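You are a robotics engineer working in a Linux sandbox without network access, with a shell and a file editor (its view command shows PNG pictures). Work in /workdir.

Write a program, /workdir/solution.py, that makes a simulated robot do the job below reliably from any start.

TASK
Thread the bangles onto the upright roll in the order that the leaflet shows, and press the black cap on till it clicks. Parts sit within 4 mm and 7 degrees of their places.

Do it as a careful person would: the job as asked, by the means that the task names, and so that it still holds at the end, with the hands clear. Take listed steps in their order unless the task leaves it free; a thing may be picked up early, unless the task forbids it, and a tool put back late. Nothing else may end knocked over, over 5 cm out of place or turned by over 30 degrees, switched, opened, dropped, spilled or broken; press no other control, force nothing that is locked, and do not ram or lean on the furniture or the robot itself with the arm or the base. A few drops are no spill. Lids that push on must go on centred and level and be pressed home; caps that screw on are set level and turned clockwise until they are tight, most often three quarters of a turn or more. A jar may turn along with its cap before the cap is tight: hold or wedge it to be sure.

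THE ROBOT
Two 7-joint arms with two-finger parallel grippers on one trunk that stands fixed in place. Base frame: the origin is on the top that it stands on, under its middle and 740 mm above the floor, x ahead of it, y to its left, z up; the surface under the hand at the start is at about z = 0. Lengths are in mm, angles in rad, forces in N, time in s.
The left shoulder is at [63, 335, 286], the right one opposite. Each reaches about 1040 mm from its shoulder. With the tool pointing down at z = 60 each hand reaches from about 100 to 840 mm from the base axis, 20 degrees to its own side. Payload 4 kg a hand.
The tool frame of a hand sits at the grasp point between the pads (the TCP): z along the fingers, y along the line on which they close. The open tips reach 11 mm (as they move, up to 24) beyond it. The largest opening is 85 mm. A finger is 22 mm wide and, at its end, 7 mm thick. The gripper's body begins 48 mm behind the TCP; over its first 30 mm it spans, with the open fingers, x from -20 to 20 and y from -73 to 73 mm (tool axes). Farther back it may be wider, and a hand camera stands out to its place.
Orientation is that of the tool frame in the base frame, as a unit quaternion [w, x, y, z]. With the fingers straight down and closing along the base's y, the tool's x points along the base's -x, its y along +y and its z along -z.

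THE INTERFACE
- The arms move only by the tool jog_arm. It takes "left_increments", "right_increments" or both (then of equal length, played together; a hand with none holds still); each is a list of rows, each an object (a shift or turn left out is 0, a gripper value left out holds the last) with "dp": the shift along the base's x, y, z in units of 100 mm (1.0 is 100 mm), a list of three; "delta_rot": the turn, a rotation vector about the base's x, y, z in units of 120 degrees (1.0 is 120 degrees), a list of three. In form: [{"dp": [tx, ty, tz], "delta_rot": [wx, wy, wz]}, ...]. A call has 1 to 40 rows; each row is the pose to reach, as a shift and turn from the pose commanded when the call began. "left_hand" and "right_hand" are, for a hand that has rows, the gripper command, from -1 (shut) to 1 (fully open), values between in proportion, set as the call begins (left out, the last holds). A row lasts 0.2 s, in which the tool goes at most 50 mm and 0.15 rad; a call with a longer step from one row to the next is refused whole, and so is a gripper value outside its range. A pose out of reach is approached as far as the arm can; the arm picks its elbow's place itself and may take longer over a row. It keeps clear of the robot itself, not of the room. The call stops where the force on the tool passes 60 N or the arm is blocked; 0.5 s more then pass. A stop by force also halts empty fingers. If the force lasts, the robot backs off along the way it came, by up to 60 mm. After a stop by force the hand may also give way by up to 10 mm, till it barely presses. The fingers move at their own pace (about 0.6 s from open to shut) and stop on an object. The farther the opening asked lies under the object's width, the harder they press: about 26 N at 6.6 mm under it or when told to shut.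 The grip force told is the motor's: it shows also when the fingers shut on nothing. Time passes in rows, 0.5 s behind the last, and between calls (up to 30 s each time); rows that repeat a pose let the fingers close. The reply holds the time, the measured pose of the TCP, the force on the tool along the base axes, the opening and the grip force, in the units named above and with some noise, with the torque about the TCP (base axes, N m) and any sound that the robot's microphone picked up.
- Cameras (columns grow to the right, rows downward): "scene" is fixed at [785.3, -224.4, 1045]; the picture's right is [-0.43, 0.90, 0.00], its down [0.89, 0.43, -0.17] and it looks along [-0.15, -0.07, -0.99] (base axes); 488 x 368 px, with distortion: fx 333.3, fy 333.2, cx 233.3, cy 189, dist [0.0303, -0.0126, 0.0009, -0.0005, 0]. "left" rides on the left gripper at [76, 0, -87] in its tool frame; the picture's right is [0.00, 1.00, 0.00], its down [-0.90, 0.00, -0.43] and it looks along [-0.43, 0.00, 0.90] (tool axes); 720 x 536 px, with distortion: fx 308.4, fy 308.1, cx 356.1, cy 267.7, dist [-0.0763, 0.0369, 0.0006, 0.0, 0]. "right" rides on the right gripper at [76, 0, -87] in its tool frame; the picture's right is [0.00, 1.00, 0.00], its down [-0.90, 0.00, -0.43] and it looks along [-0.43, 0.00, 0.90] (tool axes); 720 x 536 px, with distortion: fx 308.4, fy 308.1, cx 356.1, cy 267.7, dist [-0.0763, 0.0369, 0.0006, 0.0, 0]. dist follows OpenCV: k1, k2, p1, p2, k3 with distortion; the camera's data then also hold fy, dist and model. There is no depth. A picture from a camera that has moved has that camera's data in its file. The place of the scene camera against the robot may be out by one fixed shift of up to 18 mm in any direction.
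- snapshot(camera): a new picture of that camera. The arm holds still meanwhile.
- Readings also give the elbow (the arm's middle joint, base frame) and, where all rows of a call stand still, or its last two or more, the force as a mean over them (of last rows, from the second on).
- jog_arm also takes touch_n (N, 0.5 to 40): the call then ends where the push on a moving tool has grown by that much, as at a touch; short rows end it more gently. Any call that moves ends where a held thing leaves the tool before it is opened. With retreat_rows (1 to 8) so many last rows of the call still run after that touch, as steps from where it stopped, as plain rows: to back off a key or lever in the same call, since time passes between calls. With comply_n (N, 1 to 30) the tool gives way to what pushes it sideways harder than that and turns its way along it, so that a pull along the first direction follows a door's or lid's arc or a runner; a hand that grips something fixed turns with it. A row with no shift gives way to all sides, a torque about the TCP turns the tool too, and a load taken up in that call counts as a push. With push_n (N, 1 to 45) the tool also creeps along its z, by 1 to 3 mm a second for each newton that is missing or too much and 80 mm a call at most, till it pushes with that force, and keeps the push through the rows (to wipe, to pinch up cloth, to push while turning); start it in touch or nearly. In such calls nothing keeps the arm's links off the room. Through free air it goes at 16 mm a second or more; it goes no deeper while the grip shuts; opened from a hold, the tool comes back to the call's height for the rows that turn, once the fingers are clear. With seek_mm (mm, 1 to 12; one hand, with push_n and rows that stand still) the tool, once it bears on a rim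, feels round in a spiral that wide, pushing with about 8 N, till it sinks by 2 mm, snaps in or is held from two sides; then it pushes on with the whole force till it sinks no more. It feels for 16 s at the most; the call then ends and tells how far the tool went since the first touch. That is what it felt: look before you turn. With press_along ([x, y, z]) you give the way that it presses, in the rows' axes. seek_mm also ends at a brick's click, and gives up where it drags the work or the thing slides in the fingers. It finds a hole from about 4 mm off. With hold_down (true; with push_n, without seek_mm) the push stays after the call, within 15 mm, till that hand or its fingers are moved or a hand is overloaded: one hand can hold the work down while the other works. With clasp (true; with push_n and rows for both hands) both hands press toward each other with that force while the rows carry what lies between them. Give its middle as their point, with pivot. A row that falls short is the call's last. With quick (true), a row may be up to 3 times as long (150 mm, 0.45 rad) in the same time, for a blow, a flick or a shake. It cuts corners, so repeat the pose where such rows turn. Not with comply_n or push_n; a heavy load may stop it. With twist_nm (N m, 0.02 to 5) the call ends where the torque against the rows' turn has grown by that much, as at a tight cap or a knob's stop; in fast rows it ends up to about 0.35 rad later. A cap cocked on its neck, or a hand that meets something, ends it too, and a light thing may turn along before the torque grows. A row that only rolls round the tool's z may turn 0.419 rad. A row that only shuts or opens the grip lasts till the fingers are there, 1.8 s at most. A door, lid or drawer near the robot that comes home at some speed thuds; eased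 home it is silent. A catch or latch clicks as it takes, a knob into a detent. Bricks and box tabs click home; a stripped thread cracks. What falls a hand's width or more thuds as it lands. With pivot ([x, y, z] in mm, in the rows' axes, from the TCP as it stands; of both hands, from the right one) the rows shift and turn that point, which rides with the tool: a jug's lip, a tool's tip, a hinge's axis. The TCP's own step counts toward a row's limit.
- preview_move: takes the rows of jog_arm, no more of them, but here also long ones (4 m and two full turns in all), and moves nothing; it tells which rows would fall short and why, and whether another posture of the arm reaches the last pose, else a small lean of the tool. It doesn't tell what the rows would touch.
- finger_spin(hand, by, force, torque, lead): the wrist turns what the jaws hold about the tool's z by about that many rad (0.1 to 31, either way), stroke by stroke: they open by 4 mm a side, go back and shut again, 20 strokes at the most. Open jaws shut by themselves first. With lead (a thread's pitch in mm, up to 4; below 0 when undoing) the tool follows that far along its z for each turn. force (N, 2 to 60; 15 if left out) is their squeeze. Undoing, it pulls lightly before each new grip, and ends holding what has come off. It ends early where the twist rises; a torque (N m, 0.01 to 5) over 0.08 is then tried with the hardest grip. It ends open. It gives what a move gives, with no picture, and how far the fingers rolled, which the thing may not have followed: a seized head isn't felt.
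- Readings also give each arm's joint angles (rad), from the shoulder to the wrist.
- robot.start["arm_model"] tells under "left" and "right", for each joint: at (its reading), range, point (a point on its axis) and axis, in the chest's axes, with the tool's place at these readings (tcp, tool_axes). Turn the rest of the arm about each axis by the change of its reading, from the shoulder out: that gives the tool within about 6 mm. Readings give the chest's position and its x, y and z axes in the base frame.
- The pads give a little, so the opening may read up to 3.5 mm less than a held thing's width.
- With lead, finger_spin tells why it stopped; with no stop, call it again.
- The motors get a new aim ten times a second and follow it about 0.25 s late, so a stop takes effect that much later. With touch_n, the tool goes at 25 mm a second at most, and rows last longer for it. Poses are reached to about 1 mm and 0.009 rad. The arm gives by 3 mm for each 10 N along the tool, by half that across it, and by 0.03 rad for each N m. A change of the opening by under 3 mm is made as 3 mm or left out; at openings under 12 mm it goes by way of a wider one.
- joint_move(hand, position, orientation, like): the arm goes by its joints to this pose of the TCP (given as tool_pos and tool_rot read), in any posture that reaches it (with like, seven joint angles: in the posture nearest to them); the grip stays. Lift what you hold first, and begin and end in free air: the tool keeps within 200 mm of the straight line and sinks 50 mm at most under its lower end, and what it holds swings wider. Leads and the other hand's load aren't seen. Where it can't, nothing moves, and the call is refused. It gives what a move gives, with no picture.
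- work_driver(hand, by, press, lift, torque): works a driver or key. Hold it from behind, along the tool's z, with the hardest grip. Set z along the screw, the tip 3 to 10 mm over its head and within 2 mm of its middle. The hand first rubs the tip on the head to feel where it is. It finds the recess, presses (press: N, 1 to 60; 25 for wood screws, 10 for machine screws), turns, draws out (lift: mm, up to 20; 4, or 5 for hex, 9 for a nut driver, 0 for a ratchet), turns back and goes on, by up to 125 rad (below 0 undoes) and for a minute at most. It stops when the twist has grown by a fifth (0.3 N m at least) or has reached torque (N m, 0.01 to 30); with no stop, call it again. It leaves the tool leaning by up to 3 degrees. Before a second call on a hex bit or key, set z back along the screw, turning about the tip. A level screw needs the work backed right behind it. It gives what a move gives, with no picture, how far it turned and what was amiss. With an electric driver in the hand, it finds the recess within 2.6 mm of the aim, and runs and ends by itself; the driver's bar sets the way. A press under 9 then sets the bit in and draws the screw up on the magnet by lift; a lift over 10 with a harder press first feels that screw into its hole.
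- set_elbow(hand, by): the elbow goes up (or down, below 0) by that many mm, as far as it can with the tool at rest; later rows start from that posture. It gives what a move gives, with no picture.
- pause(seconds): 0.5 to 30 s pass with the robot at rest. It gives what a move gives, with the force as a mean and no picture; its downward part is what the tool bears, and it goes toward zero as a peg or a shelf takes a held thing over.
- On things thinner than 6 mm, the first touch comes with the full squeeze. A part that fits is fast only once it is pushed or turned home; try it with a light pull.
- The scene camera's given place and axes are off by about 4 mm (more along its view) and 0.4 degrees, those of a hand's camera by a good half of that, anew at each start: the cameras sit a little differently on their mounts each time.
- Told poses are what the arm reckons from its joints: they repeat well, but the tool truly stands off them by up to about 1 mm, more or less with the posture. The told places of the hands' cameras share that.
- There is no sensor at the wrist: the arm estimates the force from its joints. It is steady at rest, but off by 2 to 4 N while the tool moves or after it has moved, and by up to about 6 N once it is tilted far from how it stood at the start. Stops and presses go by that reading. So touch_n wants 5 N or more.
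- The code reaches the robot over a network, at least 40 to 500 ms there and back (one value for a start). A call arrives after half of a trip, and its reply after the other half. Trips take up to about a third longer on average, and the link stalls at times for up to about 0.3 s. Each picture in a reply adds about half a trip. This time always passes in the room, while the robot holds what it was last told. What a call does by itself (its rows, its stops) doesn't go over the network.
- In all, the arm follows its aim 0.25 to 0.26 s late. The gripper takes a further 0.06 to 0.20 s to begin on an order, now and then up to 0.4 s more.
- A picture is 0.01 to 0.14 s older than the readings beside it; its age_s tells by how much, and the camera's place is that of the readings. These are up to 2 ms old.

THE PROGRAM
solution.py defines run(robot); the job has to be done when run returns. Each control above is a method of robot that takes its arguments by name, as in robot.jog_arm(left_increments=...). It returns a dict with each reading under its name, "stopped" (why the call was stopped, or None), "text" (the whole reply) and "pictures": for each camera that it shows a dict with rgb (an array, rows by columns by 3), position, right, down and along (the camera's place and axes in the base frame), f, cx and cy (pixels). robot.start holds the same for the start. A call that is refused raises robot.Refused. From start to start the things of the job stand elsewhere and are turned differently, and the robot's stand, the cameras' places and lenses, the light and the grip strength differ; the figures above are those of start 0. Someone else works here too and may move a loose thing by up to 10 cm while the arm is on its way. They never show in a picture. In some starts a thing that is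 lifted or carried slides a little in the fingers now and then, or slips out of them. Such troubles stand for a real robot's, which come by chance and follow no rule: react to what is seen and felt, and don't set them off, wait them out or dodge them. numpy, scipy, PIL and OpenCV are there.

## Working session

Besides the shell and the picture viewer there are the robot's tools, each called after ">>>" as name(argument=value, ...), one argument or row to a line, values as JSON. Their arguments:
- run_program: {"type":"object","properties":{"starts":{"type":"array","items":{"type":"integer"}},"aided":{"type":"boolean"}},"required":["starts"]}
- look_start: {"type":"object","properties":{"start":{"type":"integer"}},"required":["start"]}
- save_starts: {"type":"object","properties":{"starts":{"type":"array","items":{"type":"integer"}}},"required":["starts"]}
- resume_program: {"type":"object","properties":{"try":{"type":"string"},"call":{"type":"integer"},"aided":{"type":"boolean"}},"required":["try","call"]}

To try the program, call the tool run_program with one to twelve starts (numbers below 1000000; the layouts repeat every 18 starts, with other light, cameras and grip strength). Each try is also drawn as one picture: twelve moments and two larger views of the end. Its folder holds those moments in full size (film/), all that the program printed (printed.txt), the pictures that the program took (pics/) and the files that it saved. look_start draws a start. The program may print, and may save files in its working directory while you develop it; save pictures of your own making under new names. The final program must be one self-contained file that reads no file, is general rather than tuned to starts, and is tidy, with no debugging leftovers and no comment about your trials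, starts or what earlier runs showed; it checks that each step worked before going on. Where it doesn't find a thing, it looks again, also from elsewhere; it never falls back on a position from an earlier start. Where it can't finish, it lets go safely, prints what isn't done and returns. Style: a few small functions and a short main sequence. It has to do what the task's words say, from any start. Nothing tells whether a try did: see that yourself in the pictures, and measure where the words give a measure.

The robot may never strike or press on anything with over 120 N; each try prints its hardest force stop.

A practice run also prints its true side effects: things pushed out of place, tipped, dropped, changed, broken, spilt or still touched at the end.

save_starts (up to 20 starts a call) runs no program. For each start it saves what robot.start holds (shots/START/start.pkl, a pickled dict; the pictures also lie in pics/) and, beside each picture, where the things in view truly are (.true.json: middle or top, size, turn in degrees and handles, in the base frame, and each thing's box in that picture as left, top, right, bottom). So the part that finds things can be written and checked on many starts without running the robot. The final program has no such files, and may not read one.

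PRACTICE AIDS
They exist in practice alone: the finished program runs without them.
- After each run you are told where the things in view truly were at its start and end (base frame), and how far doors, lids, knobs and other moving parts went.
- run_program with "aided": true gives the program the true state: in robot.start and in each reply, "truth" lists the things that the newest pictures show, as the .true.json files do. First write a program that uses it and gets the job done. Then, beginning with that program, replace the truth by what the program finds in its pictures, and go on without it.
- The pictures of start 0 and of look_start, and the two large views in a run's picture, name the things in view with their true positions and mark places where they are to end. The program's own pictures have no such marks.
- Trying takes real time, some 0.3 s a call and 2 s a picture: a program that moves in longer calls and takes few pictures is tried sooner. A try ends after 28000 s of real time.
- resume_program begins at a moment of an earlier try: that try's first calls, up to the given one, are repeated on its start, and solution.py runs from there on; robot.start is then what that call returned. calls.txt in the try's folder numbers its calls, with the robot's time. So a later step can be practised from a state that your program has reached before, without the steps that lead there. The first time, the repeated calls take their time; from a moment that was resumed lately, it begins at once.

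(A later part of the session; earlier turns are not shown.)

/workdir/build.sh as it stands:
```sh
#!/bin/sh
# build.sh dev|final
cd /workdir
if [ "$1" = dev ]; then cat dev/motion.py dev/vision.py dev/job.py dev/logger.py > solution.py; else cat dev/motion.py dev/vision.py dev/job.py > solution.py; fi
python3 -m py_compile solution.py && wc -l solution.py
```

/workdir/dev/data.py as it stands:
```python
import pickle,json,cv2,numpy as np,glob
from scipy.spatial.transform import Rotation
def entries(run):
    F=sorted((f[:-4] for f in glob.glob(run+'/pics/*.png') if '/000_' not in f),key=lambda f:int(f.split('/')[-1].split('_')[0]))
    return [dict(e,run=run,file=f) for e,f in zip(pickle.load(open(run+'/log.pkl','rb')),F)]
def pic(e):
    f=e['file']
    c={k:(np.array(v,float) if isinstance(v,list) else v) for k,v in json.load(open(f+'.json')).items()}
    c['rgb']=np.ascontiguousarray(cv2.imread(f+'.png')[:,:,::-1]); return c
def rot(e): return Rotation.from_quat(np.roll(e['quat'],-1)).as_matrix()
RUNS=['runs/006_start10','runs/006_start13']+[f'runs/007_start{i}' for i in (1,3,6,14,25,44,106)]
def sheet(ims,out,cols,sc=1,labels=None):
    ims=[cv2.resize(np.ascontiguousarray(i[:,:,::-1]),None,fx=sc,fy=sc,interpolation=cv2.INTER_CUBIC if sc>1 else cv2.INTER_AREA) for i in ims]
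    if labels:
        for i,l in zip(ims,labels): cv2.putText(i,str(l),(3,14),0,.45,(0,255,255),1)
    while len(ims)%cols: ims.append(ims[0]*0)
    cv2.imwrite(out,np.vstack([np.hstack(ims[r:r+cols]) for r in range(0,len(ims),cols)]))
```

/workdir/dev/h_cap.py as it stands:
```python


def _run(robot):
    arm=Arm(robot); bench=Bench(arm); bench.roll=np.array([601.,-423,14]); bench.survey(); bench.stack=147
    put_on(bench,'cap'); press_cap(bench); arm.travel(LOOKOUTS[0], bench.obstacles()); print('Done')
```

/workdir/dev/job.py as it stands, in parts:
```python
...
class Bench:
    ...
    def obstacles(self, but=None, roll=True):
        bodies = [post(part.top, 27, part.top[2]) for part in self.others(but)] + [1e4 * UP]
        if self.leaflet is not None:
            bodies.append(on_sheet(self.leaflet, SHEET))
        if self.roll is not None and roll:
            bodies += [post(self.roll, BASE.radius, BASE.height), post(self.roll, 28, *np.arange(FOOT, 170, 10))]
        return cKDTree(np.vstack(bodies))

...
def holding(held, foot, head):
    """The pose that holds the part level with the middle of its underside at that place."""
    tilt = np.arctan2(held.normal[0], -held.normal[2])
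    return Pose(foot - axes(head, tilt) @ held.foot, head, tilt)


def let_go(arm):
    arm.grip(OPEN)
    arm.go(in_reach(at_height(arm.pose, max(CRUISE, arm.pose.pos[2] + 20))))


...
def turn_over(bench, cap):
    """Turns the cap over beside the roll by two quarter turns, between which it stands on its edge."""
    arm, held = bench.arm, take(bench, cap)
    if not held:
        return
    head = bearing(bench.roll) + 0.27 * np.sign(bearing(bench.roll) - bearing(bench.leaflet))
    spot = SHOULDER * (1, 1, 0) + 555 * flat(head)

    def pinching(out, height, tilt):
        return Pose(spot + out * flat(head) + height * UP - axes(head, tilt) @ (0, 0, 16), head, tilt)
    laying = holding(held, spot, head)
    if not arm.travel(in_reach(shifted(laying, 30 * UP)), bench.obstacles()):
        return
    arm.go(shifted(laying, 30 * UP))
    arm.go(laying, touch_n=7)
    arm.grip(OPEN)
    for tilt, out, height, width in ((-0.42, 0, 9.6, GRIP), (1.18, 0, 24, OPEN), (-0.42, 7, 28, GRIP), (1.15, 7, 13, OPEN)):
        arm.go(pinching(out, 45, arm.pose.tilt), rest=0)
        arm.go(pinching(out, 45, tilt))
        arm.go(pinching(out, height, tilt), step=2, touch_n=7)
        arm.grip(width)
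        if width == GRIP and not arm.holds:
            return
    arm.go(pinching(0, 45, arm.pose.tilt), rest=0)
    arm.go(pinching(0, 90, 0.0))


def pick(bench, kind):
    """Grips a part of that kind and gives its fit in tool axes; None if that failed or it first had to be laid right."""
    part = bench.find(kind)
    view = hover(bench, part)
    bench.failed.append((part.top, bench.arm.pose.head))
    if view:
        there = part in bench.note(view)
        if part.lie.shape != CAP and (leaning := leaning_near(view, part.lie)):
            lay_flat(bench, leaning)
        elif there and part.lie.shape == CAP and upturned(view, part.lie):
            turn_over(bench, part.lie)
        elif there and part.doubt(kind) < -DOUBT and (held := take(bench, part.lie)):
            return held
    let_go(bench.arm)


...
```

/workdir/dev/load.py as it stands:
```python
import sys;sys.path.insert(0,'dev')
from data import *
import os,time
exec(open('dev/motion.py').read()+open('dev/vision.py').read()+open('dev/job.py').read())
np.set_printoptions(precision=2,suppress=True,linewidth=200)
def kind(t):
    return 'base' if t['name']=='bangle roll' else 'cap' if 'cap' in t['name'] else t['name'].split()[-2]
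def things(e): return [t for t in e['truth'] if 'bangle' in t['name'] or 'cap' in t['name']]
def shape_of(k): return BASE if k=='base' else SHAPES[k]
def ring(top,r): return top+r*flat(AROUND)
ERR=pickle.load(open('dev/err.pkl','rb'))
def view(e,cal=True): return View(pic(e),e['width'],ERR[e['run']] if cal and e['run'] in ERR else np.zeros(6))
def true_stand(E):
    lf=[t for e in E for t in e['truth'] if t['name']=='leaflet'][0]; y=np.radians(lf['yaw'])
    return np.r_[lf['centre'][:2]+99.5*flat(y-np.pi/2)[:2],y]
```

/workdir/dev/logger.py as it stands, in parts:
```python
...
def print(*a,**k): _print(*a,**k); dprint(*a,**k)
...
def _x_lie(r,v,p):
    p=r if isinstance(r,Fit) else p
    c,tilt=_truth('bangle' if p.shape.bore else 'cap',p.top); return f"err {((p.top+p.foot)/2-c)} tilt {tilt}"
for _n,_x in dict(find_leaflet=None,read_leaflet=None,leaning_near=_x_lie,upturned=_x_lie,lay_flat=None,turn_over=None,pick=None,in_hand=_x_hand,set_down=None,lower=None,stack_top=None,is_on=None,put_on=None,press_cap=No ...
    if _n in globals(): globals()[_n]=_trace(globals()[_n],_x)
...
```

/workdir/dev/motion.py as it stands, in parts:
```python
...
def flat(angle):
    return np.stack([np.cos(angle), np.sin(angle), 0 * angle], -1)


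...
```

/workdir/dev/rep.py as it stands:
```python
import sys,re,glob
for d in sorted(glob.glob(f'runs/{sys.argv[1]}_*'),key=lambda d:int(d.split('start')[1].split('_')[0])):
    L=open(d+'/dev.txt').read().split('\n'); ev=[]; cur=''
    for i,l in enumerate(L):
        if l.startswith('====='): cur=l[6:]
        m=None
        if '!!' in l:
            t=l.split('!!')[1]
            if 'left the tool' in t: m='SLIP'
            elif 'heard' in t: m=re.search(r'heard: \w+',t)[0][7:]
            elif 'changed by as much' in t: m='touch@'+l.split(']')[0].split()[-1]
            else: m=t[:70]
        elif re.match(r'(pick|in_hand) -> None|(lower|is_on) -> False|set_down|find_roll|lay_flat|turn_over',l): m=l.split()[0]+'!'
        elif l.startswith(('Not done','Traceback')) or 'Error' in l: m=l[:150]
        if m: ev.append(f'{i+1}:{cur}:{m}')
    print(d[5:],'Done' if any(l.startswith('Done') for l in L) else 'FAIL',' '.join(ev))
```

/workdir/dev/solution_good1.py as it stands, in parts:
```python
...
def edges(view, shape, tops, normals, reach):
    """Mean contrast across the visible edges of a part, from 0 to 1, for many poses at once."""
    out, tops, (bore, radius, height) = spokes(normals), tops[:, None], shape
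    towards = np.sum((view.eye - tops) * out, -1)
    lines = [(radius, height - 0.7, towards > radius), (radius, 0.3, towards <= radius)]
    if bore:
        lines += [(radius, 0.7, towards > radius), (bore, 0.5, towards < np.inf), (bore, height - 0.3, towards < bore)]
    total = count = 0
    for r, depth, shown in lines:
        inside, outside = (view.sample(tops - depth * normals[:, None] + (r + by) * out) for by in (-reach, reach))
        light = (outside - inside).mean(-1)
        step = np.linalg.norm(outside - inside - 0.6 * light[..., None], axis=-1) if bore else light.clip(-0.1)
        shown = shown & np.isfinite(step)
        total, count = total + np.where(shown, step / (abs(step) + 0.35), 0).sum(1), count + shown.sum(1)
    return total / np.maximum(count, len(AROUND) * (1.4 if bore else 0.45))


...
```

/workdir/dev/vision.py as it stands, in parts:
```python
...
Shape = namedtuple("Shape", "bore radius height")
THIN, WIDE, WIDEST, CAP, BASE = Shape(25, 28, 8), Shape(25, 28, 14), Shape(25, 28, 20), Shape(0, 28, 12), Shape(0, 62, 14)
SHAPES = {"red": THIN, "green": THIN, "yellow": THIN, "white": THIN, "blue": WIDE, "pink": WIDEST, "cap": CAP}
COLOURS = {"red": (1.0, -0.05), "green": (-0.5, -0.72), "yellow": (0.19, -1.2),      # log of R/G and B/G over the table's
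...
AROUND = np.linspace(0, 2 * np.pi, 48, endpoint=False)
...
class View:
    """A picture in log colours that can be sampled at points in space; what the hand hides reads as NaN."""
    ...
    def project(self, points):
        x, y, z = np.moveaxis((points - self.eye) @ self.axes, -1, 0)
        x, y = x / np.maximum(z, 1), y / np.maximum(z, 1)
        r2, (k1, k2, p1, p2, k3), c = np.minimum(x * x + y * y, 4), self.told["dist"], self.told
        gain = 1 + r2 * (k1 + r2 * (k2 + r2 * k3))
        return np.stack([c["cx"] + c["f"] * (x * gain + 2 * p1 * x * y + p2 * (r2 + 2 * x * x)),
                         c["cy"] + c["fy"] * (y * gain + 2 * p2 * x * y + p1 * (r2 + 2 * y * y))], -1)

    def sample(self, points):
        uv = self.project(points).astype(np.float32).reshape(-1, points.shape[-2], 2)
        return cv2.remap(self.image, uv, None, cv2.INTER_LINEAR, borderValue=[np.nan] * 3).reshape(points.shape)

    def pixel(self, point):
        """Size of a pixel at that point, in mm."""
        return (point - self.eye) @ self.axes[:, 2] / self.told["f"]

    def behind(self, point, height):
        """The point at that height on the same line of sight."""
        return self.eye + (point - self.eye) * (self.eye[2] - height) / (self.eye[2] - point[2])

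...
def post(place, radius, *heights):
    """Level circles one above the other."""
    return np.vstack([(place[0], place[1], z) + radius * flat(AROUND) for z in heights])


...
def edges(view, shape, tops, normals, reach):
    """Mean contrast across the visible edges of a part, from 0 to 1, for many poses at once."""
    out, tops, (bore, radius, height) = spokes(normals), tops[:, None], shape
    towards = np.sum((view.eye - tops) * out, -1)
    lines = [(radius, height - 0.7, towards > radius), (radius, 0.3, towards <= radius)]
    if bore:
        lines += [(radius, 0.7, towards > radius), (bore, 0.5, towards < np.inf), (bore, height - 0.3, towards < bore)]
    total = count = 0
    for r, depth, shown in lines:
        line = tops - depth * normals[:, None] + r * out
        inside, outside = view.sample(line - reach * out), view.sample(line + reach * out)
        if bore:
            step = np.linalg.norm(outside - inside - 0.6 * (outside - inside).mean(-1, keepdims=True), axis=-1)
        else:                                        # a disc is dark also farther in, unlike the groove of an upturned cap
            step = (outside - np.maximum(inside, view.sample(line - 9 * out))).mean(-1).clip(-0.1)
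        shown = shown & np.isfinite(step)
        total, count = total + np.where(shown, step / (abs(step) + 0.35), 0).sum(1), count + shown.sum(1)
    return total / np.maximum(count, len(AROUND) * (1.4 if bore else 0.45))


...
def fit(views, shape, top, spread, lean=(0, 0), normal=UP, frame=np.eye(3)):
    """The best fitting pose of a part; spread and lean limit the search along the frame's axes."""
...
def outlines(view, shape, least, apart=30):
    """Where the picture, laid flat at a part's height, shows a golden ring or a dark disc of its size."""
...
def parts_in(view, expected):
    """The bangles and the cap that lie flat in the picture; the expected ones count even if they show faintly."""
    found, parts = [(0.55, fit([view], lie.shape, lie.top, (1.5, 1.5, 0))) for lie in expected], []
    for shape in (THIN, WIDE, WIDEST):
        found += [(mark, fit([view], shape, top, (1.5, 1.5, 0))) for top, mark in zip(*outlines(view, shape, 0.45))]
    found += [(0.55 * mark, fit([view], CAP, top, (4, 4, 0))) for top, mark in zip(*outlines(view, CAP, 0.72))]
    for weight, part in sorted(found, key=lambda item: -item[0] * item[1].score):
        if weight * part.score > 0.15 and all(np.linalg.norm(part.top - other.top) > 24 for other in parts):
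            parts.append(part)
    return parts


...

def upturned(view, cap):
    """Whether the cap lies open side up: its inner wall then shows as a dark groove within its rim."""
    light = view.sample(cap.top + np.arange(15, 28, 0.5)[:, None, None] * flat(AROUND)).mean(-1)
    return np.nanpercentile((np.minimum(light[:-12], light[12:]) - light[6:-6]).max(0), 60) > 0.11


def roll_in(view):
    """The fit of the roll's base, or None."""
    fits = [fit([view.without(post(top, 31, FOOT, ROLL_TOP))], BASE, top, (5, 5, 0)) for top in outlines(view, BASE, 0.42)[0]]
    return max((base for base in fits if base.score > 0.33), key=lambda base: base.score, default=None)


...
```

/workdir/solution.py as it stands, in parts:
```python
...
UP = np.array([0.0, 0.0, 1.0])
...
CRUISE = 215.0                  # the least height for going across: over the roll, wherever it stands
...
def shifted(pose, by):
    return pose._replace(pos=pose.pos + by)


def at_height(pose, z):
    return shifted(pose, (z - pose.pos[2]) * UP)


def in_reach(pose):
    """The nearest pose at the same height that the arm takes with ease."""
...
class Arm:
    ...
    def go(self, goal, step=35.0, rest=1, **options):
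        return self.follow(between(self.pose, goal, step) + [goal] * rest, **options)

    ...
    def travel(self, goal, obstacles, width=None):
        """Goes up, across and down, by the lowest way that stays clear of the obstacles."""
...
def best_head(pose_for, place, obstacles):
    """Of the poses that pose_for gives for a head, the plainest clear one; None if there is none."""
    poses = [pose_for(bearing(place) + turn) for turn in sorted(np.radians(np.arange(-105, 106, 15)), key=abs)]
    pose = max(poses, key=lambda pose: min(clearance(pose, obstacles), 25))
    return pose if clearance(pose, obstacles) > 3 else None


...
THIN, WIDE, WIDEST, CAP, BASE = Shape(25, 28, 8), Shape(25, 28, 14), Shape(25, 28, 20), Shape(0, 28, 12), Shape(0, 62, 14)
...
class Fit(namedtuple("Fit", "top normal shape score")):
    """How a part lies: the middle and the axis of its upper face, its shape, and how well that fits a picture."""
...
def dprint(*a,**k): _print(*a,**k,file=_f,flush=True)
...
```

```bash
cd /workdir && cut -c1-210 runs/013_start34/dev.txt | head -90 | grep -v "note_roll\|PIC"
```

```text
  #1 jog_a t609.8 [ 499.3 -370.7  329.2] F [ 1.5 -1.3 -2.7] w 46.4
  #3 jog_a t613.1 [ 400.6 -249.7  330.2] F [ 0.4  1.2 -0.8] w 46.4
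  #5 jog_a t616.1 [ 560.1 -200.4  330.2] F [ 1.1 -0.1 -0.5] w 46.4
  #7 jog_a t620.0 [ 719.1 -379.5  329.9] F [ 2.1 -1.9 -0.5] w 46.4
  #9 jog_a t623.9 [ 640.5 -520.   330. ] F [-0.4  0.7 -0.8] w 46.4
  #11 jog_a t627.2 [ 519.6 -399.6  330. ] F [ 2.4 -1.6  0. ] w 46.4
find_leaflet -> (array([ 491.8, -620.8,    2.3]), np.float64(0.4699666645520864)) 
note -> [] 
note -> [] 
note -> [] 
note -> [cap[ 970. -514.]m9.0] 
note -> [cap[ 971. -514.]m11.0] 
note -> [] 
calibrate -> None [ 0.8 -0.2  0.1  0.1  0.5 -0.1]
===== cap
find -> cap[ 971. -514.]m11.0 
  #13 jog_a t636.4 [ 944.8 -509.1  215.1] F [ 1.7 -1.2 -1. ] w 69.1
note -> [] 
  #15 jog_a t638.9 [ 944.7 -509.1  215.2] F [ 1.2 -0.4 -0.2] w 69.1
  #16 jog_a t640.2 [ 935.6 -507.1  235.9] F [ 0.9 -1.6 -1.2] w 69.1
pick -> None 
  #17 jog_a t643.2 [ 690.2 -459.2  289.1] F [-0.1 -0.5 -0.9] w 69.1
note -> [] 
  #19 jog_a t646.8 [ 779.6 -479.9  330.6] F [ 1.3  0.7 -0.1] w 69.1
note -> [cap[ 970. -515.]m9.0] 
find -> cap[ 970. -515.]m9.0 
  #21 jog_a t650.5 [ 943.2 -509.1  214.3] F [ 1.8 -0.5 -1.2] w 69.1
note -> [] 
  #23 jog_a t652.8 [ 943.1 -509.4  214.3] F [ 1.9 -0.6 -1. ] w 69.1
  #24 jog_a t654.1 [ 942.9 -509.2  235. ] F [ 1.6 -1.3 -2. ] w 69.1
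pick -> None 
  #25 jog_a t657.1 [ 687.9 -458.8  289.5] F [ 0.9 -0.7 -1. ] w 69.1
note -> [] 
  #27 jog_a t660.7 [ 780.  -480.2  330.3] F [ 1.7 -0.2 -0.7] w 69.1
note -> [cap[ 970. -515.]m9.0] 
find -> cap[ 970. -515.]m9.0 
  #29 jog_a t664.4 [ 943.5 -509.3  213.8] F [ 3.1 -1.2  0.3] w 69.1
note -> [] 
  #31 jog_a t666.6 [ 943.6 -509.9  214.6] F [ 2.3 -1.1 -0.3] w 69.1
  #32 jog_a t667.8 [ 943.2 -509.5  235.2] F [ 2.1 -0.2 -0.1] w 69.1
pick -> None 
  #33 jog_a t670.8 [ 688.8 -458.6  290.2] F [ 1.1 -1.1  0.1] w 69.1
note -> [] 
  #35 jog_a t674.5 [ 779.8 -480.3  329.8] F [ 1.8 -1.8 -1.2] w 69.1
note -> [cap[ 970. -515.]m9.0] 
find -> cap[ 970. -515.]m9.0 
  #37 jog_a t678.2 [ 943.1 -509.1  214.8] F [ 2.4 -0.3 -1.5] w 69.1
note -> [] 
  #39 jog_a t680.3 [ 942.9 -509.6  214.8] F [ 1.6 -1.9 -2.3] w 69.1
  #40 jog_a t681.6 [ 943.  -510.4  235.1] F [ 2.5 -0.9 -1.4] w 69.1
pick -> None 
  #41 jog_a t684.6 [ 688.3 -458.5  289.5] F [ 0.4 -1.2 -2.1] w 69.1
note -> [] 
  #43 jog_a t688.2 [ 779.5 -479.9  329.8] F [ 2.5 -0.8 -0.8] w 69.1
```

```bash
cd /workdir && cat > /tmp/c6.py <<'E'
exec(open('dev/load.py').read())
L=[]
for run in ('runs/011_start2','runs/013_start34'):
    for e in entries(run):
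        c=[t for t in things(e) if kind(t)=='cap'] if e['truth'] else []
        if c and c[0]['tilt']>90: L.append((View(pic(e),e['width'],e['error'] if e['error'] is not None else np.zeros(6)),np.array(c[0]['centre']),e['tag'][:10]))
ims=[]
for v,c,tag in L[:16]:
    f=fit([v],CAP,np.r_[c[:2],12],(1.5,1.5,0)); m=[round(float(m),2) for o,m in zip(*outlines(v,CAP,0.3)) if np.linalg.norm(o-c)<15]
    print(tag,np.round(v.eye),m,f"{f.score:.2f}",(f.top-c)[:2],'up',upturned(v,f),[f"{g.score:.2f} {(g.top-c)[:2].round(1)}" for sh in(Shape(24.5,28,14),Shape(24,28,13)) for g in[fit([v],sh,np.r_[c[:2],sh.height],(1.5,1.5,0))]])
    if tag.startswith('hover') and len(ims)<2:
        p=v.told; uv=v.project(f.top); s=60/v.pixel(f.top)
        im=cv2.resize(cv2.getRectSubPix(p['rgb'],(int(2*s)|1,int(2*s)|1),tuple(map(float,uv))),(300,300),interpolation=cv2.INTER_CUBIC)
        for q in (v.project(post(f.top,28,12)[::2])-uv)*300/(int(2*s)|1)+149.5: cv2.circle(im,tuple(map(int,q)),1,(255,0,0),-1)
        ims.append(im)
        print(np.nanmedian(v.sample(f.top+np.arange(10,36,2)[:,None,None]*flat(AROUND)).mean(-1),1))
sheet(ims,'/tmp/s.png',2)
E
python3 -W ignore /tmp/c6.py
```

```text
dropped ca [ 528. -483.  377.] [0.92] 0.57 [ 0.11 -0.27] up True ['0.39 [ 1.2 -0.4]', '0.38 [-0.  0.]']
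dhigh cap [ 498. -473.  302.] [0.92] 0.53 [ 0.24 -0.47] up True ['0.39 [ 1.3 -0.3]', '0.39 [ 0.2 -0.1]']
dlow cap [ 497. -473.  158.] [0.96] 0.21 [0.64 0.84] up True ['0.34 [ 0.7 -0.6]', '0.36 [-0.1 -0.4]']
close_in p [ 846. -596.  323.] [] 0.00 [0. 0.] up False ['0.00 [0. 0.]', '0.00 [0. 0.]']
close_in p [ 874. -605.  173.] [] 0.00 [0. 0.] up False ['0.00 [0. 0.]', '0.00 [0. 0.]']
w [ 578. -371.  416.] [0.95] 0.63 [ 0.17 -0.71] up True ['0.42 [ 1.  -0.4]', '0.41 [ 0.4 -0.4]']
dropped to [ 691. -417.  378.] [0.97] 0.63 [ 0.61 -0.51] up True ['0.41 [ 0.4 -0.4]', '0.42 [-0.1 -0.3]']
dhigh top [262.  24. 302.] [] 0.00 [0. 0.] up False ['0.00 [0. 0.]', '0.00 [0. 0.]']
dlow top [264.  24. 159.] [] 0.00 [0. 0.] up False ['0.00 [0. 0.]', '0.00 [0. 0.]']
close_in p [ 518. -199.  301.] [0.97] 0.42 [ 0.38 -0.03] up True ['0.38 [ 0.4 -0.2]', '0.39 [ 0.1 -0.8]']
close_in p [ 517. -199.  149.] [] 0.00 [0. 0.] up False ['0.00 [0. 0.]', '0.00 [0. 0.]']
w [ 577. -371.  417.] [0.96] 0.63 [ 0.19 -0.65] up True ['0.42 [ 1.  -0.3]', '0.41 [ 0.5 -0.4]']
dropped to [ 677. -414.  378.] [0.97] 0.64 [-0.   -0.32] up True ['0.41 [ 0.5 -0.2]', '0.42 [ 0.1 -0.2]']
dhigh top [ 623. -239.  302.] [0.97] 0.56 [ 0.31 -0.96] up True ['0.38 [ 0.2 -0.3]', '0.40 [-0.3 -1. ]']
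dlow top [ 623. -239.  159.] [] 0.00 [0. 0.] up False ['0.00 [0. 0.]', '0.00 [0. 0.]']
end [ 577. -369.  416.] [0.95] 0.63 [ 0.46 -0.63] up True ['0.42 [ 1.1 -0.2]', '0.40 [ 0.8 -0.4]']Traceback (most recent call last):
  File "/tmp/c6.py", line 17, in <module>
    sheet(ims,'/tmp/s.png',2)
    ~~~~~^^^^^^^^^^^^^^^^^^^^
  File "/workdir/dev/data.py", line 17, in sheet
    cv2.imwrite(out,np.vstack([np.hstack(ims[r:r+cols]) for r in range(0,len(ims),cols)]))
                    ~~~~~~~~~^^^^^^^^^^^^^^^^^^^^^^^^^^^^^^^^^^^^^^^^^^^^^^^^^^^^^^^^^^^^
    return _nx.concatenate(arrs, 0, dtype=dtype, casting=casting)
           ~~~~~~~~~~~~~~~^^^^^^^^^^^^^^^^^^^^^^^^^^^^^^^^^^^^^^^
ValueError: need at least one array to concatenate
```

View /tmp/s.png

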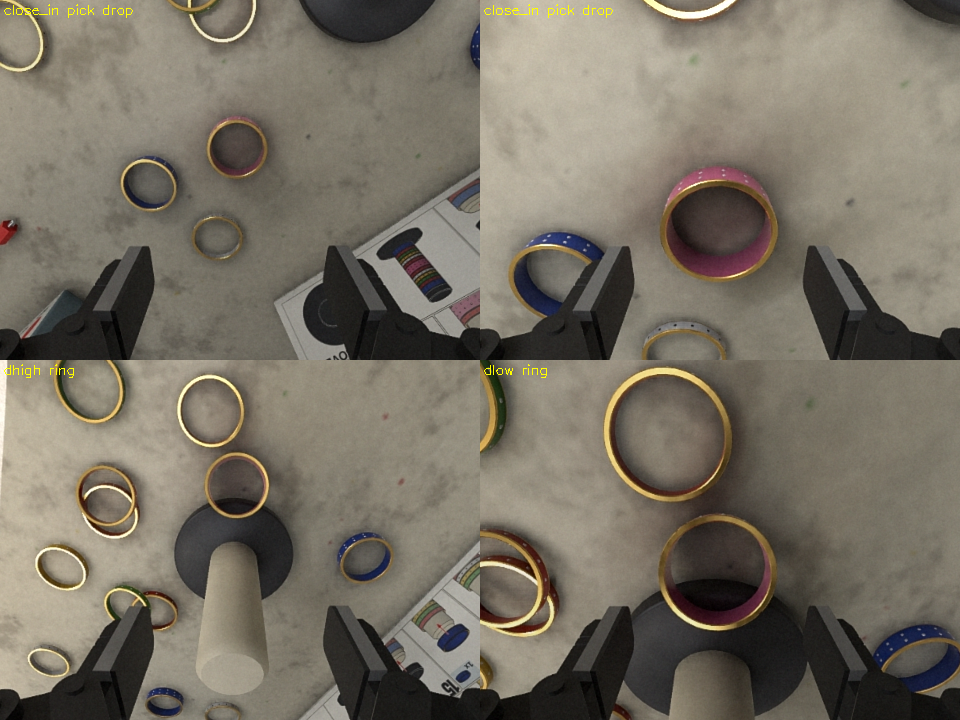

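```bash
cd /workdir && cat > /tmp/c7.py <<'E'
exec(open('dev/load.py').read())
CUP=Shape(24,28,13)
for e in entries('runs/013_start34')[:14]:
    v=View(pic(e),e['width'],e['error'] if e['error'] is not None else np.zeros(6)); c=np.array([969,-515,7.])
    f=fit([v],CAP,np.r_[c[:2],12],(1.5,1.5,0)); g=fit([v],CUP,np.r_[c[:2],13],(2,2,0)); m=[round(float(m),2) for o,m in zip(*outlines(v,CAP,0.3)) if np.linalg.norm(o-c)<15]
    if m: print(e['tag'][:10],np.round(v.eye),m,f"{f.score:.2f}",(f.top-c)[:2],'up',upturned(v,g),f"{g.score:.2f} {(g.top-c)[:2].round(1)}")
O=pickle.load(open('/tmp/cap0.pkl','rb'))+pickle.load(open('/tmp/cap1.pkl','rb'))
R={}
def ent(o):
    run=o['tag'][0]
    if run not in R: R[run]={e['file']:e for e in entries(run)}
    return R[run][o['tag'][3]]
def nearring(o): return any(np.linalg.norm((o['top']-t['centre'])[:2])<24 for t in things(ent(o)) if kind(t) not in('cap','base'))
def cup(o):
    e=ent(o); v=View(pic(e),e['width'],e['error'] if e['error'] is not None else np.zeros(6)); g=fit([v],CUP,np.r_[o['top'][:2],13],(2,2,0)); return g.score,upturned(v,g),fit([v],CAP,o['top'],(2,2,0)).score,v.eye[2]
O=[o for o in O if o['tag'][0]!='012']
U=np.array([cup(o) for o in O if o['true'] and not o['flip']],float); N=np.array([cup(o) for o in O if not o['true'] and o['mark']>.68 and not nearring(o)],float)
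print('upright cup score',np.percentile(U[:,0],[0,50,90,100]),'groove',U[:,1].sum(),'of',len(U),'low',np.percentile(U[U[:,3]<200,0],[0,50,100]),'disc low',np.percentile(U[U[:,3]<200,2],[0,50,100]))
print('false cup score',np.percentile(N[:,0],[0,50,90,99,100]),'groove',N[:,1].sum(),'of',len(N),np.sort(N[N[:,1]>0,0])[-6:],'disc',np.percentile(N[:,2],[50,90,99,100]))
E
python3 -W ignore /tmp/c7.py
```

```text
survey _ru [ 750. -379.  440.] [0.82] 0.50 [1.06 1.11] up True 0.36 [2.5 1.4]
survey _ru [ 666. -564.  433.] [0.91] 0.53 [2.68 0.23] up True 0.39 [3.6 1.1]
hover pick [ 943. -510.  330.] [0.71] 0.26 [-0.87  1.01] up True 0.27 [-1.9  1.7]
seek find  [ 791. -481.  445.] [0.81] 0.47 [1.12 0.29] up True 0.35 [2.4 0.6]
hover pick [ 942. -510.  329.] [0.7] 0.25 [-0.88  0.76] up True 0.27 [-0.9  2.1]
seek find  [ 792. -481.  445.] [0.81] 0.46 [1.11 0.12] up True 0.34 [2.3 0.1]
hover pick [ 941. -509.  329.] [0.7] 0.26 [-0.8   1.28] up True 0.27 [-0.5  2.4]
upright cup score [0.12 0.25 0.29 0.32] groove 1.0 of 206 low [0.12 0.2  0.27] disc low [0.11 0.43 0.56]
false cup score [0.07 0.17 0.23 0.35 0.38] groove 11.0 of 455 [0.21 0.22 0.34 0.36 0.36 0.36] disc [0.13 0.22 0.27 0.34]
```

```bash
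cd /workdir && python3 - <<'E'
def sub(s,a,b):
    assert s.count(a)==1,(s.count(a),a)
    return s.replace(a,b)
def cut(s,start,end,new):
    i=s.index(start); j=s.index(end,i) if end else len(s)
    return s[:i]+new+s[j:]
s=open('dev/vision.py').read()
if 'line = tops - depth' in s:
    s=cut(s,'        line = tops - depth','        shown = shown &','''        inside, outside = (view.sample(tops - depth * normals[:, None] + (r + by) * out) for by in (-reach, reach))
        light = (outside - inside).mean(-1)
        step = np.linalg.norm(outside - inside - 0.6 * light[..., None], axis=-1) if bore else light.clip(-0.1)
''')
    s=cut(s,'def upturned(','def roll_in(','''def upturned_near(view, lie):
    """The fit of the cap if it lies open side up, or None: its inner wall then shows as a dark groove within its rim."""
    cup = fit([view], CUP, view.behind(lie.top, CUP.height), (3, 3, 0))
    light = view.sample(cup.top + np.arange(15, 28, 0.5)[:, None, None] * flat(AROUND)).mean(-1)
    groove = (np.minimum(light[:-12], light[12:]) - light[6:-6]).max(0)
    return cup if cup.score > 0.2 and np.mean(groove > 0.11) > 0.35 else None


''')
    s=sub(s,'''THIN, WIDE, WIDEST, CAP, BASE = Shape(25, 28, 8), Shape(25, 28, 14), Shape(25, 28, 20), Shape(0, 28, 12), Shape(0, 62, 14)
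''','''THIN, WIDE, WIDEST = Shape(25, 28, 8), Shape(25, 28, 14), Shape(25, 28, 20)
CAP, CUP, BASE = Shape(0, 28, 12), Shape(24, 28, 13), Shape(0, 62, 14)       # the cap, the cap upside down, the roll's base
''')
    s=sub(s,'[(0.55, fit([view], lie.shape','[(0.6, fit([view], lie.shape')
    open('dev/vision.py','w').write(s)
    s=open('dev/job.py').read()
    s=sub(s,'''        elif there and part.lie.shape == CAP and upturned(view, part.lie):
            turn_over(bench, part.lie)
''','''        elif part.lie.shape == CAP and (upturned := upturned_near(view, part.lie)):
            turn_over(bench, upturned)
''')
    open('dev/job.py','w').write(s)
    s=open('dev/logger.py').read()
    s=sub(s,"upturned=_x_lie","upturned_near=_x_lie").replace("'bangle' if p.shape.bore else 'cap'","'cap' if p.shape in (CAP,CUP) else 'bangle'")
    open('dev/logger.py','w').write(s)
    s=open('dev/t_replay.py').read().replace('upturned(v','upturned_near(v'); open('dev/t_replay.py','w').write(s)
E
./build.sh dev; cat dev/h_cap.py >> solution.py
```

```text
946 solution.py
```

>>> resume_program(
  try="012_start34",
  call=275,
  aided=true,
)

```text
start 34: the program ran to its end; ended at 770 s after 77 calls; force stops 0; side effects: none; picture: runs/014_start34/film.png
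truly, at the start (base frame, mm): bangle roll middle [601.0, -423.0, 81.0], turned 136.0 degrees; wide blue bangle middle [485.0, -338.0, 7.0], turned -81.0 degrees; red bangle middle [636.0, -287.0, 4.0], turned 34.0 degrees; green bangle middle [605.0, -589.0, 4.0], turned 30.0 degrees; yellow bangle middle [400.0, -392.0, 4.0], turned 120.0 degrees; white bangle middle [288.0, -318.0, 4.0], turned -174.0 degrees; red bangle middle [720.0, -353.0, 4.0], turned -4.0 degrees; wide pink bangle middle [463.0, -46.0, 10.0], turned -113.0 degrees; red bangle middle [738.0, -599.0, 4.0], turned -122.0 degrees; white bangle middle [325.0, -177.0, 4.0], turned -108.0 degrees; yellow bangle middle [749.0, -470.0, 4.0], turned 146.0 degrees; green bangle middle [447.0, -216.0, 4.0], turned -38.0 degrees; red bangle middle [512.0, -555.0, 4.0], turned 17.0 degrees; wide blue bangle middle [672.0, -526.0, 7.0], turned -7.0 degrees; black roll cap middle [887.0, -519.0, 7.0], turned -20.0 degrees; air knob middle [172.0, -95.0, 102.0], turned to 0.0 degrees (shut 0.0, open 90.0)
truly, at the end (base frame, mm): bangle roll middle [601.0, -423.0, 81.0], turned 136.0 degrees; wide blue bangle middle [601.0, -422.0, 27.0], turned -85.0 degrees; red bangle middle [602.0, -423.0, 69.0], turned 22.0 degrees; green bangle middle [602.0, -423.0, 46.0], turned 49.0 degrees; white bangle middle [601.0, -423.0, 62.0], turned 174.0 degrees; red bangle middle [601.0, -422.0, 97.0], turned -19.0 degrees; wide pink bangle middle [602.0, -423.0, 83.0], turned -155.0 degrees; red bangle middle [602.0, -422.0, 129.0], turned -111.0 degrees; white bangle middle [601.0, -423.0, 105.0], turned -149.0 degrees; yellow bangle middle [601.0, -423.0, 113.0], turned 148.0 degrees; red bangle middle [601.0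, -422.0, 38.0], turned 32.0 degrees; wide blue bangle middle [602.0, -422.0, 140.0], turned 2.0 degrees; black roll cap middle [601.0, -423.0, 158.0], turned 23.0 degrees; leaflet middle [417.0, -688.0, 133.0], turned 132.0 degrees
truly, parts that move: air knob turns from 0 (shut) to 90 (open) degrees: 0 at the start, 0 to 0 on the way, 0 at the end
Done
```

```bash
cd /workdir && d=$(ls -d runs/*_start34 | tail -1); echo $d; sed -n '/===== cap/,$p' $d/dev.txt | cut -c1-200 | grep -v "note_roll\|PIC" | head -90
```

```text
runs/014_start34
===== cap
find -> cap[ 971. -514.]m11.0 
  #13 jog_a t635.7 [ 944.8 -509.4  215.2] F [ 1.7 -0.4 -1.1] w 69.1
note -> [cap[ 968. -512.]m11.0] 
  #15 jog_a t637.6 [ 940.4 -506.3  214.9] F [ 3.4 -1.7 -0.2] w 69.1
  #16 jog_a t644.6 [ 960.3 -511.3   63.9] F [ 2.6 -2.4 -0.3] w 69.1
note -> [cap[ 966. -512.]m11.0] 
upturned_near -> Fit([ 965.6 -512.1   13. ] n[  0.   0. 100.] s0.30) err [-3.4  2.9 -0.5] tilt 180
  #18 jog_a t646.5 [ 959.4 -509.9   64.5] F [ 1.9 -0.7  0.8] w 69.1
  #19 jog_a t649.1 [ 957.7 -510.6   22.6] F [ 2.2 -0.3 -0.8] w 69.1
  #20 jog_a t650.5 [ 957.6 -511.4   23.2] F [ 1.7 -0.7 -0.7] w 56.0
  #21 jog_a t655.3 [ 884.4 -246.5   52.7] F [ 2.1 -1.  -0.8] w 56.0
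  #22 jog_a t658.0 [ 605.4 -276.4   53.5] F [ 2.5 -0.8 -0.4] w 56.0
  #23 jog_a t660.2 [ 606.  -276.8   23.4] F [ 1.2 -0.9 -1.2] w 56.0
  #24 jog_a t661.8 [ 606.2 -277.    23.4] F [ 1.1 -0.8 -0.9] w 68.8
  #25 jog_a t662.9 [ 602.7 -275.8   56.9] F [ 3.5 -0.1 -1.7] w 68.8
  #26 jog_a t666.6 [ 620.2 -274.5   59.2] F [-0.1 -1.5 -2.4] w 68.8
  #27 jog_a t671.2 [ 620.5 -273.9   24. ] F [ 1.1  0.3 -1.5] w 68.8
  #28 jog_a t672.5 [ 620.6 -273.8   24.1] F [-0.1  0.1 -2.2] w 56.0
  #29 jog_a t673.7 [ 620.2 -274.4   61. ] F [ 0.3 -0.9 -0.8] w 56.0
  #30 jog_a t678.1 [ 598.8 -276.4   50.7] F [ 3.  -2.1 -1.6] w 56.0
  #31 jog_a t681.2 [ 599.  -276.7   30.4] F [ 2.1 -1.5  2.9] w 56.0
  #32 jog_a t682.6 [ 598.9 -276.7   29.2] F [ 2.2 -2.2 -0.1] w 68.8
  #33 jog_a t683.6 [ 605.6 -275.2   50.7] F [ 3.  -1.5 -0.1] w 68.8
  #34 jog_a t688.0 [ 628.4 -273.6   60.7] F [ 1.  -0.2 -2.1] w 68.8
  #35 jog_a t691.0 [ 626.9 -272.9   41.9] F [-0.5 -1.4 -0.7] w 68.8
  #36 jog_a t692.3 [ 627.  -272.7   41.8] F [-0.4 -1.3 -0.4] w 55.7
  #37 jog_a t693.3 [ 626.5 -273.9   59.6] F [ 1.2  0.1 -1.9] w 55.7
  #38 jog_a t697.6 [ 606.3 -275.2   51.8] F [ 2.1 -0.6 -0.6] w 55.7
  #39 jog_a t702.0 [ 606.  -275.7   19. ] F [ 2.8 -1.6  0.2] w 55.7
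  #40 jog_a t703.4 [ 606.1 -275.6   19.4] F [ 3.1 -0.9 -1.1] w 69.4
  #41 jog_a t704.4 [ 598.8 -276.7   51.6] F [ 3.2 -1.5 -0.5] w 69.4
  #42 jog_a t708.0 [ 614.6 -274.3  106.1] F [ 0.4 -1.9 -0.6] w 69.4
turn_over -> None 
  #43 jog_a t709.4 [ 614.4 -274.3  106. ] F [ 0.3 -1.7 -0.5] w 69.4
  #44 jog_a t711.2 [ 614.8 -274.6  215.3] F [ 1.6  0.  -1.1] w 69.4
pick -> None 
  #45 jog_a t713.2 [ 613.9 -274.2  290.2] F [ 1.9 -1.5 -1.2] w 69.4
note -> [cap[ 620. -274.]m9.0] 
find -> cap[ 620. -274.]m9.0 
  #47 jog_a t716.0 [ 621.1 -274.2  214.7] F [ 0.6 -1.7 -1.4] w 69.4
note -> [cap[ 620. -274.]m11.0] 
  #49 jog_a t717.9 [ 619.5 -272.8  214.3] F [-0.5 -2.2 -0.6] w 69.4
  #50 jog_a t725.1 [ 619.4 -274.1   62. ] F [-0.2 -0.2  0.1] w 69.4
note -> [cap[ 618. -272.]m11.0] 
upturned_near -> None err [-1.6  2.  -1. ] tilt 0
  #52 jog_a t727.0 [ 618.  -271.7   61.8] F [ 0.1 -0.1 -1.5] w 69.4
  #53 jog_a t729.6 [ 618.8 -272.7   21.4] F [-0.7  0.9 -0.1] w 69.4
  #54 jog_a t731.1 [ 618.9 -272.7   21.7] F [-0.8  0.7  0.4] w 55.7
pick -> Fit([-0.4 -0.8  9.7] n[   0.    0. -100.] s0.26) 
  #55 jog_a t734.5 [ 600.8 -425.8  212.4] F [-1.  -1.  -1.8] w 55.7
in_hand -> Fit([ 2.  -1.2 10.4] n[  5.6  -1.9 -99.8] s0.58) true mid [ 1.2 -0.1 19.4] tilt 0 err [ 0.4 -1.  -2. ]
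  #57 jog_a t736.3 [ 598.5 -422.1  191.9] F [ 0.7 -0.3 -2. ] w 55.7
  #58 jog_a t738.1 [ 599.3 -422.4  178.6] F [ 2.8 -0.5  1.5] w 55.7 !! stopped in row 2 (right hand): the force on the tool changed by as much as was asked; the commanded pose now lies on the row's li
lower -> True 
  #60 jog_a t740.0 [ 599.3 -422.4  178.6] F [ 3.2 -0.7  0.4] w 69.4
  #61 jog_a t741.4 [ 599.1 -422.4  215. ] F [ 1.1 -1.4 -0.3] w 69.4
  #62 jog_a t744.5 [ 645.6 -482.7  214.8] F [ 0.8 -1.6 -0.5] w 69.4
note -> [] 
is_on -> True 
put_on -> None 
  #64 jog_a t748.6 [ 601.2 -422.   215.2] F [-0.8 -1.9 -1.8] w 0.0
  #66 jog_a t751.3 [ 601.5 -422.3  190.1] F [ 1.  -0.9 -0.6] w 0.0 !! stopped in row 1 (right hand): the force on the tool changed by as much as was asked; the commanded pose now lies on the row's lin
  #67 jog_a t752.6 [ 601.6 -422.4  190. ] F [-0.1 -0.6  3.3] w 0.0
  #68 jog_a t754.0 [ 601.6 -422.4  190. ] F [-1.3 -0.3  6.4] w 0.0
  #69 jog_a t755.4 [ 601.8 -422.2  189.9] F [-1.7 -0.9  8.6] w 0.0
  #70 jog_a t756.8 [ 601.7 -422.2  189.8] F [-3.7 -0.8 13.3] w 0.0
  #71 jog_a t758.1 [ 601.8 -422.2  189.7] F [-4.4 -0.7 16.2] w 0.0
  #72 jog_a t759.5 [ 601.4 -422.4  188.9] F [-6.8  1.5 19.9] w 0.0 !! heard: snap
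  #73 jog_a t760.9 [ 601.4 -422.7  216.4] F [ 1.4 -0.4 -0.5] w 0.0
  #74 jog_a t762.2 [ 601.2 -422.2  216. ] F [-0.4 -1.3 -1.7] w 68.8
  #75 jog_a t765.4 [ 645.4 -483.1  215.1] F [ 1.  -0.7 -1.7] w 68.8
note -> [] 
is_on -> True 
press_cap -> None 
  #77 jog_a t769.8 [ 499.9 -369.9  330. ] F [ 0.7  0.2 -1.3] w 68.8
Done
```

```bash
cd /workdir && python3 - <<'E'
def sub(s,a,b):
    assert s.count(a)==1,(s.count(a),a)
    return s.replace(a,b)
s=open('dev/job.py').read()
s=sub(s,'''    if not arm.travel(in_reach(shifted(laying, 30 * UP)), bench.obstacles()):
        return
    arm.go(shifted(laying, 30 * UP))
    arm.go(laying, touch_n=7)
''','''    high = at_height(laying, CRUISE)
    if not (arm.travel(in_reach(high), bench.obstacles()) and arm.go(high) and arm.go(shifted(laying, 30 * UP))):
        return
    arm.go(laying, touch_n=7)
''')
open('dev/job.py','w').write(s)
E
for d in runs/009_* runs/010_*; do sed -n '/===== cap/,$p' $d/dev.txt | grep -o "^lie_of.* s0\.[0-9]*\|^in_hand.* s0\.[0-9]*" | grep -o "s0\.[0-9]*" | tr '\n' ' '; echo -n "| "; done
cat > dev/h_slip.py <<'E'


_thread=thread; _rng=None; _n=[0]; _dropped=set()
def thread(bench, held):
    global _rng
    arm=bench.arm; key=bench.stack
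    if _rng is None: _rng=np.random.default_rng(int(abs(arm.robot.start['right_tool_pos'][0])*10))
    rng=_rng
    if key in _dropped or (held.shape!=CAP and rng.random()>0.45): _dropped.add(key); return _thread(bench,held)
    _dropped.add(key); mode=rng.choice(['low','low','base','high','nest']) if held.shape!=CAP and bench.parts else 'high'
    near=sorted((p.top for p in bench.parts),key=lambda t:np.linalg.norm(t-bench.roll))[:5] or [s for s in bench.spots if np.linalg.norm(s-bench.roll)<200]
    under=near[rng.integers(len(near))]
    if mode=='base': target=bench.roll+rng.uniform(72,84)*flat(rng.uniform(0,6.3))+12*UP
    elif mode=='high': target=under*(1,1,0)+rng.uniform(0,50)*flat(rng.uniform(0,6.3))+197*UP
    else: target=under+(rng.uniform(3,14) if mode=='nest' else rng.uniform(14,48))*flat(rng.uniform(0,6.3))+8*UP
    pose=best_head(lambda head: holding(held,target,head),target,bench.obstacles(but=Fit(under,UP,THIN,0)))
    if not pose: return _thread(bench,held)
    arm.travel(shifted(pose,20*UP),bench.obstacles()); arm.go(pose,touch_n=7); let_go(arm)
    View(arm.robot.snapshot(camera='right')['pictures']['right'],arm.width,bench.error)
    dprint('set_down STAGED',mode,target,[(t['name'][:12],t['centre'],t['tilt']) for t in arm.robot.truth or [] if np.linalg.norm((t['centre']-target)[:2])<70 and t['name']!='bangle roll'])
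E
sed -i "s/m=l.split()\[0\]+'!'/m='STAGED-'+l.split()[2] if 'STAGED' in l else l.split()[0]+'!'/" dev/rep.py
./build.sh dev; cat dev/h_slip.py >> solution.py
```

```text
s0.37 s0.55 | s0.30 s0.58 | s0.33 s0.62 | s0.51 s0.57 | s0.34 s0.57 | s0.21 s0.57 | s0.21 s0.54 | s0.18 s0.59 | s0.24 s0.56 | s0.28 s0.58 | s0.43 s0.57 | | s0.37 s0.51 | s0.41 s0.58 | s0.29 s0.58 | s0.43 s0.57 | 946 solution.py
```

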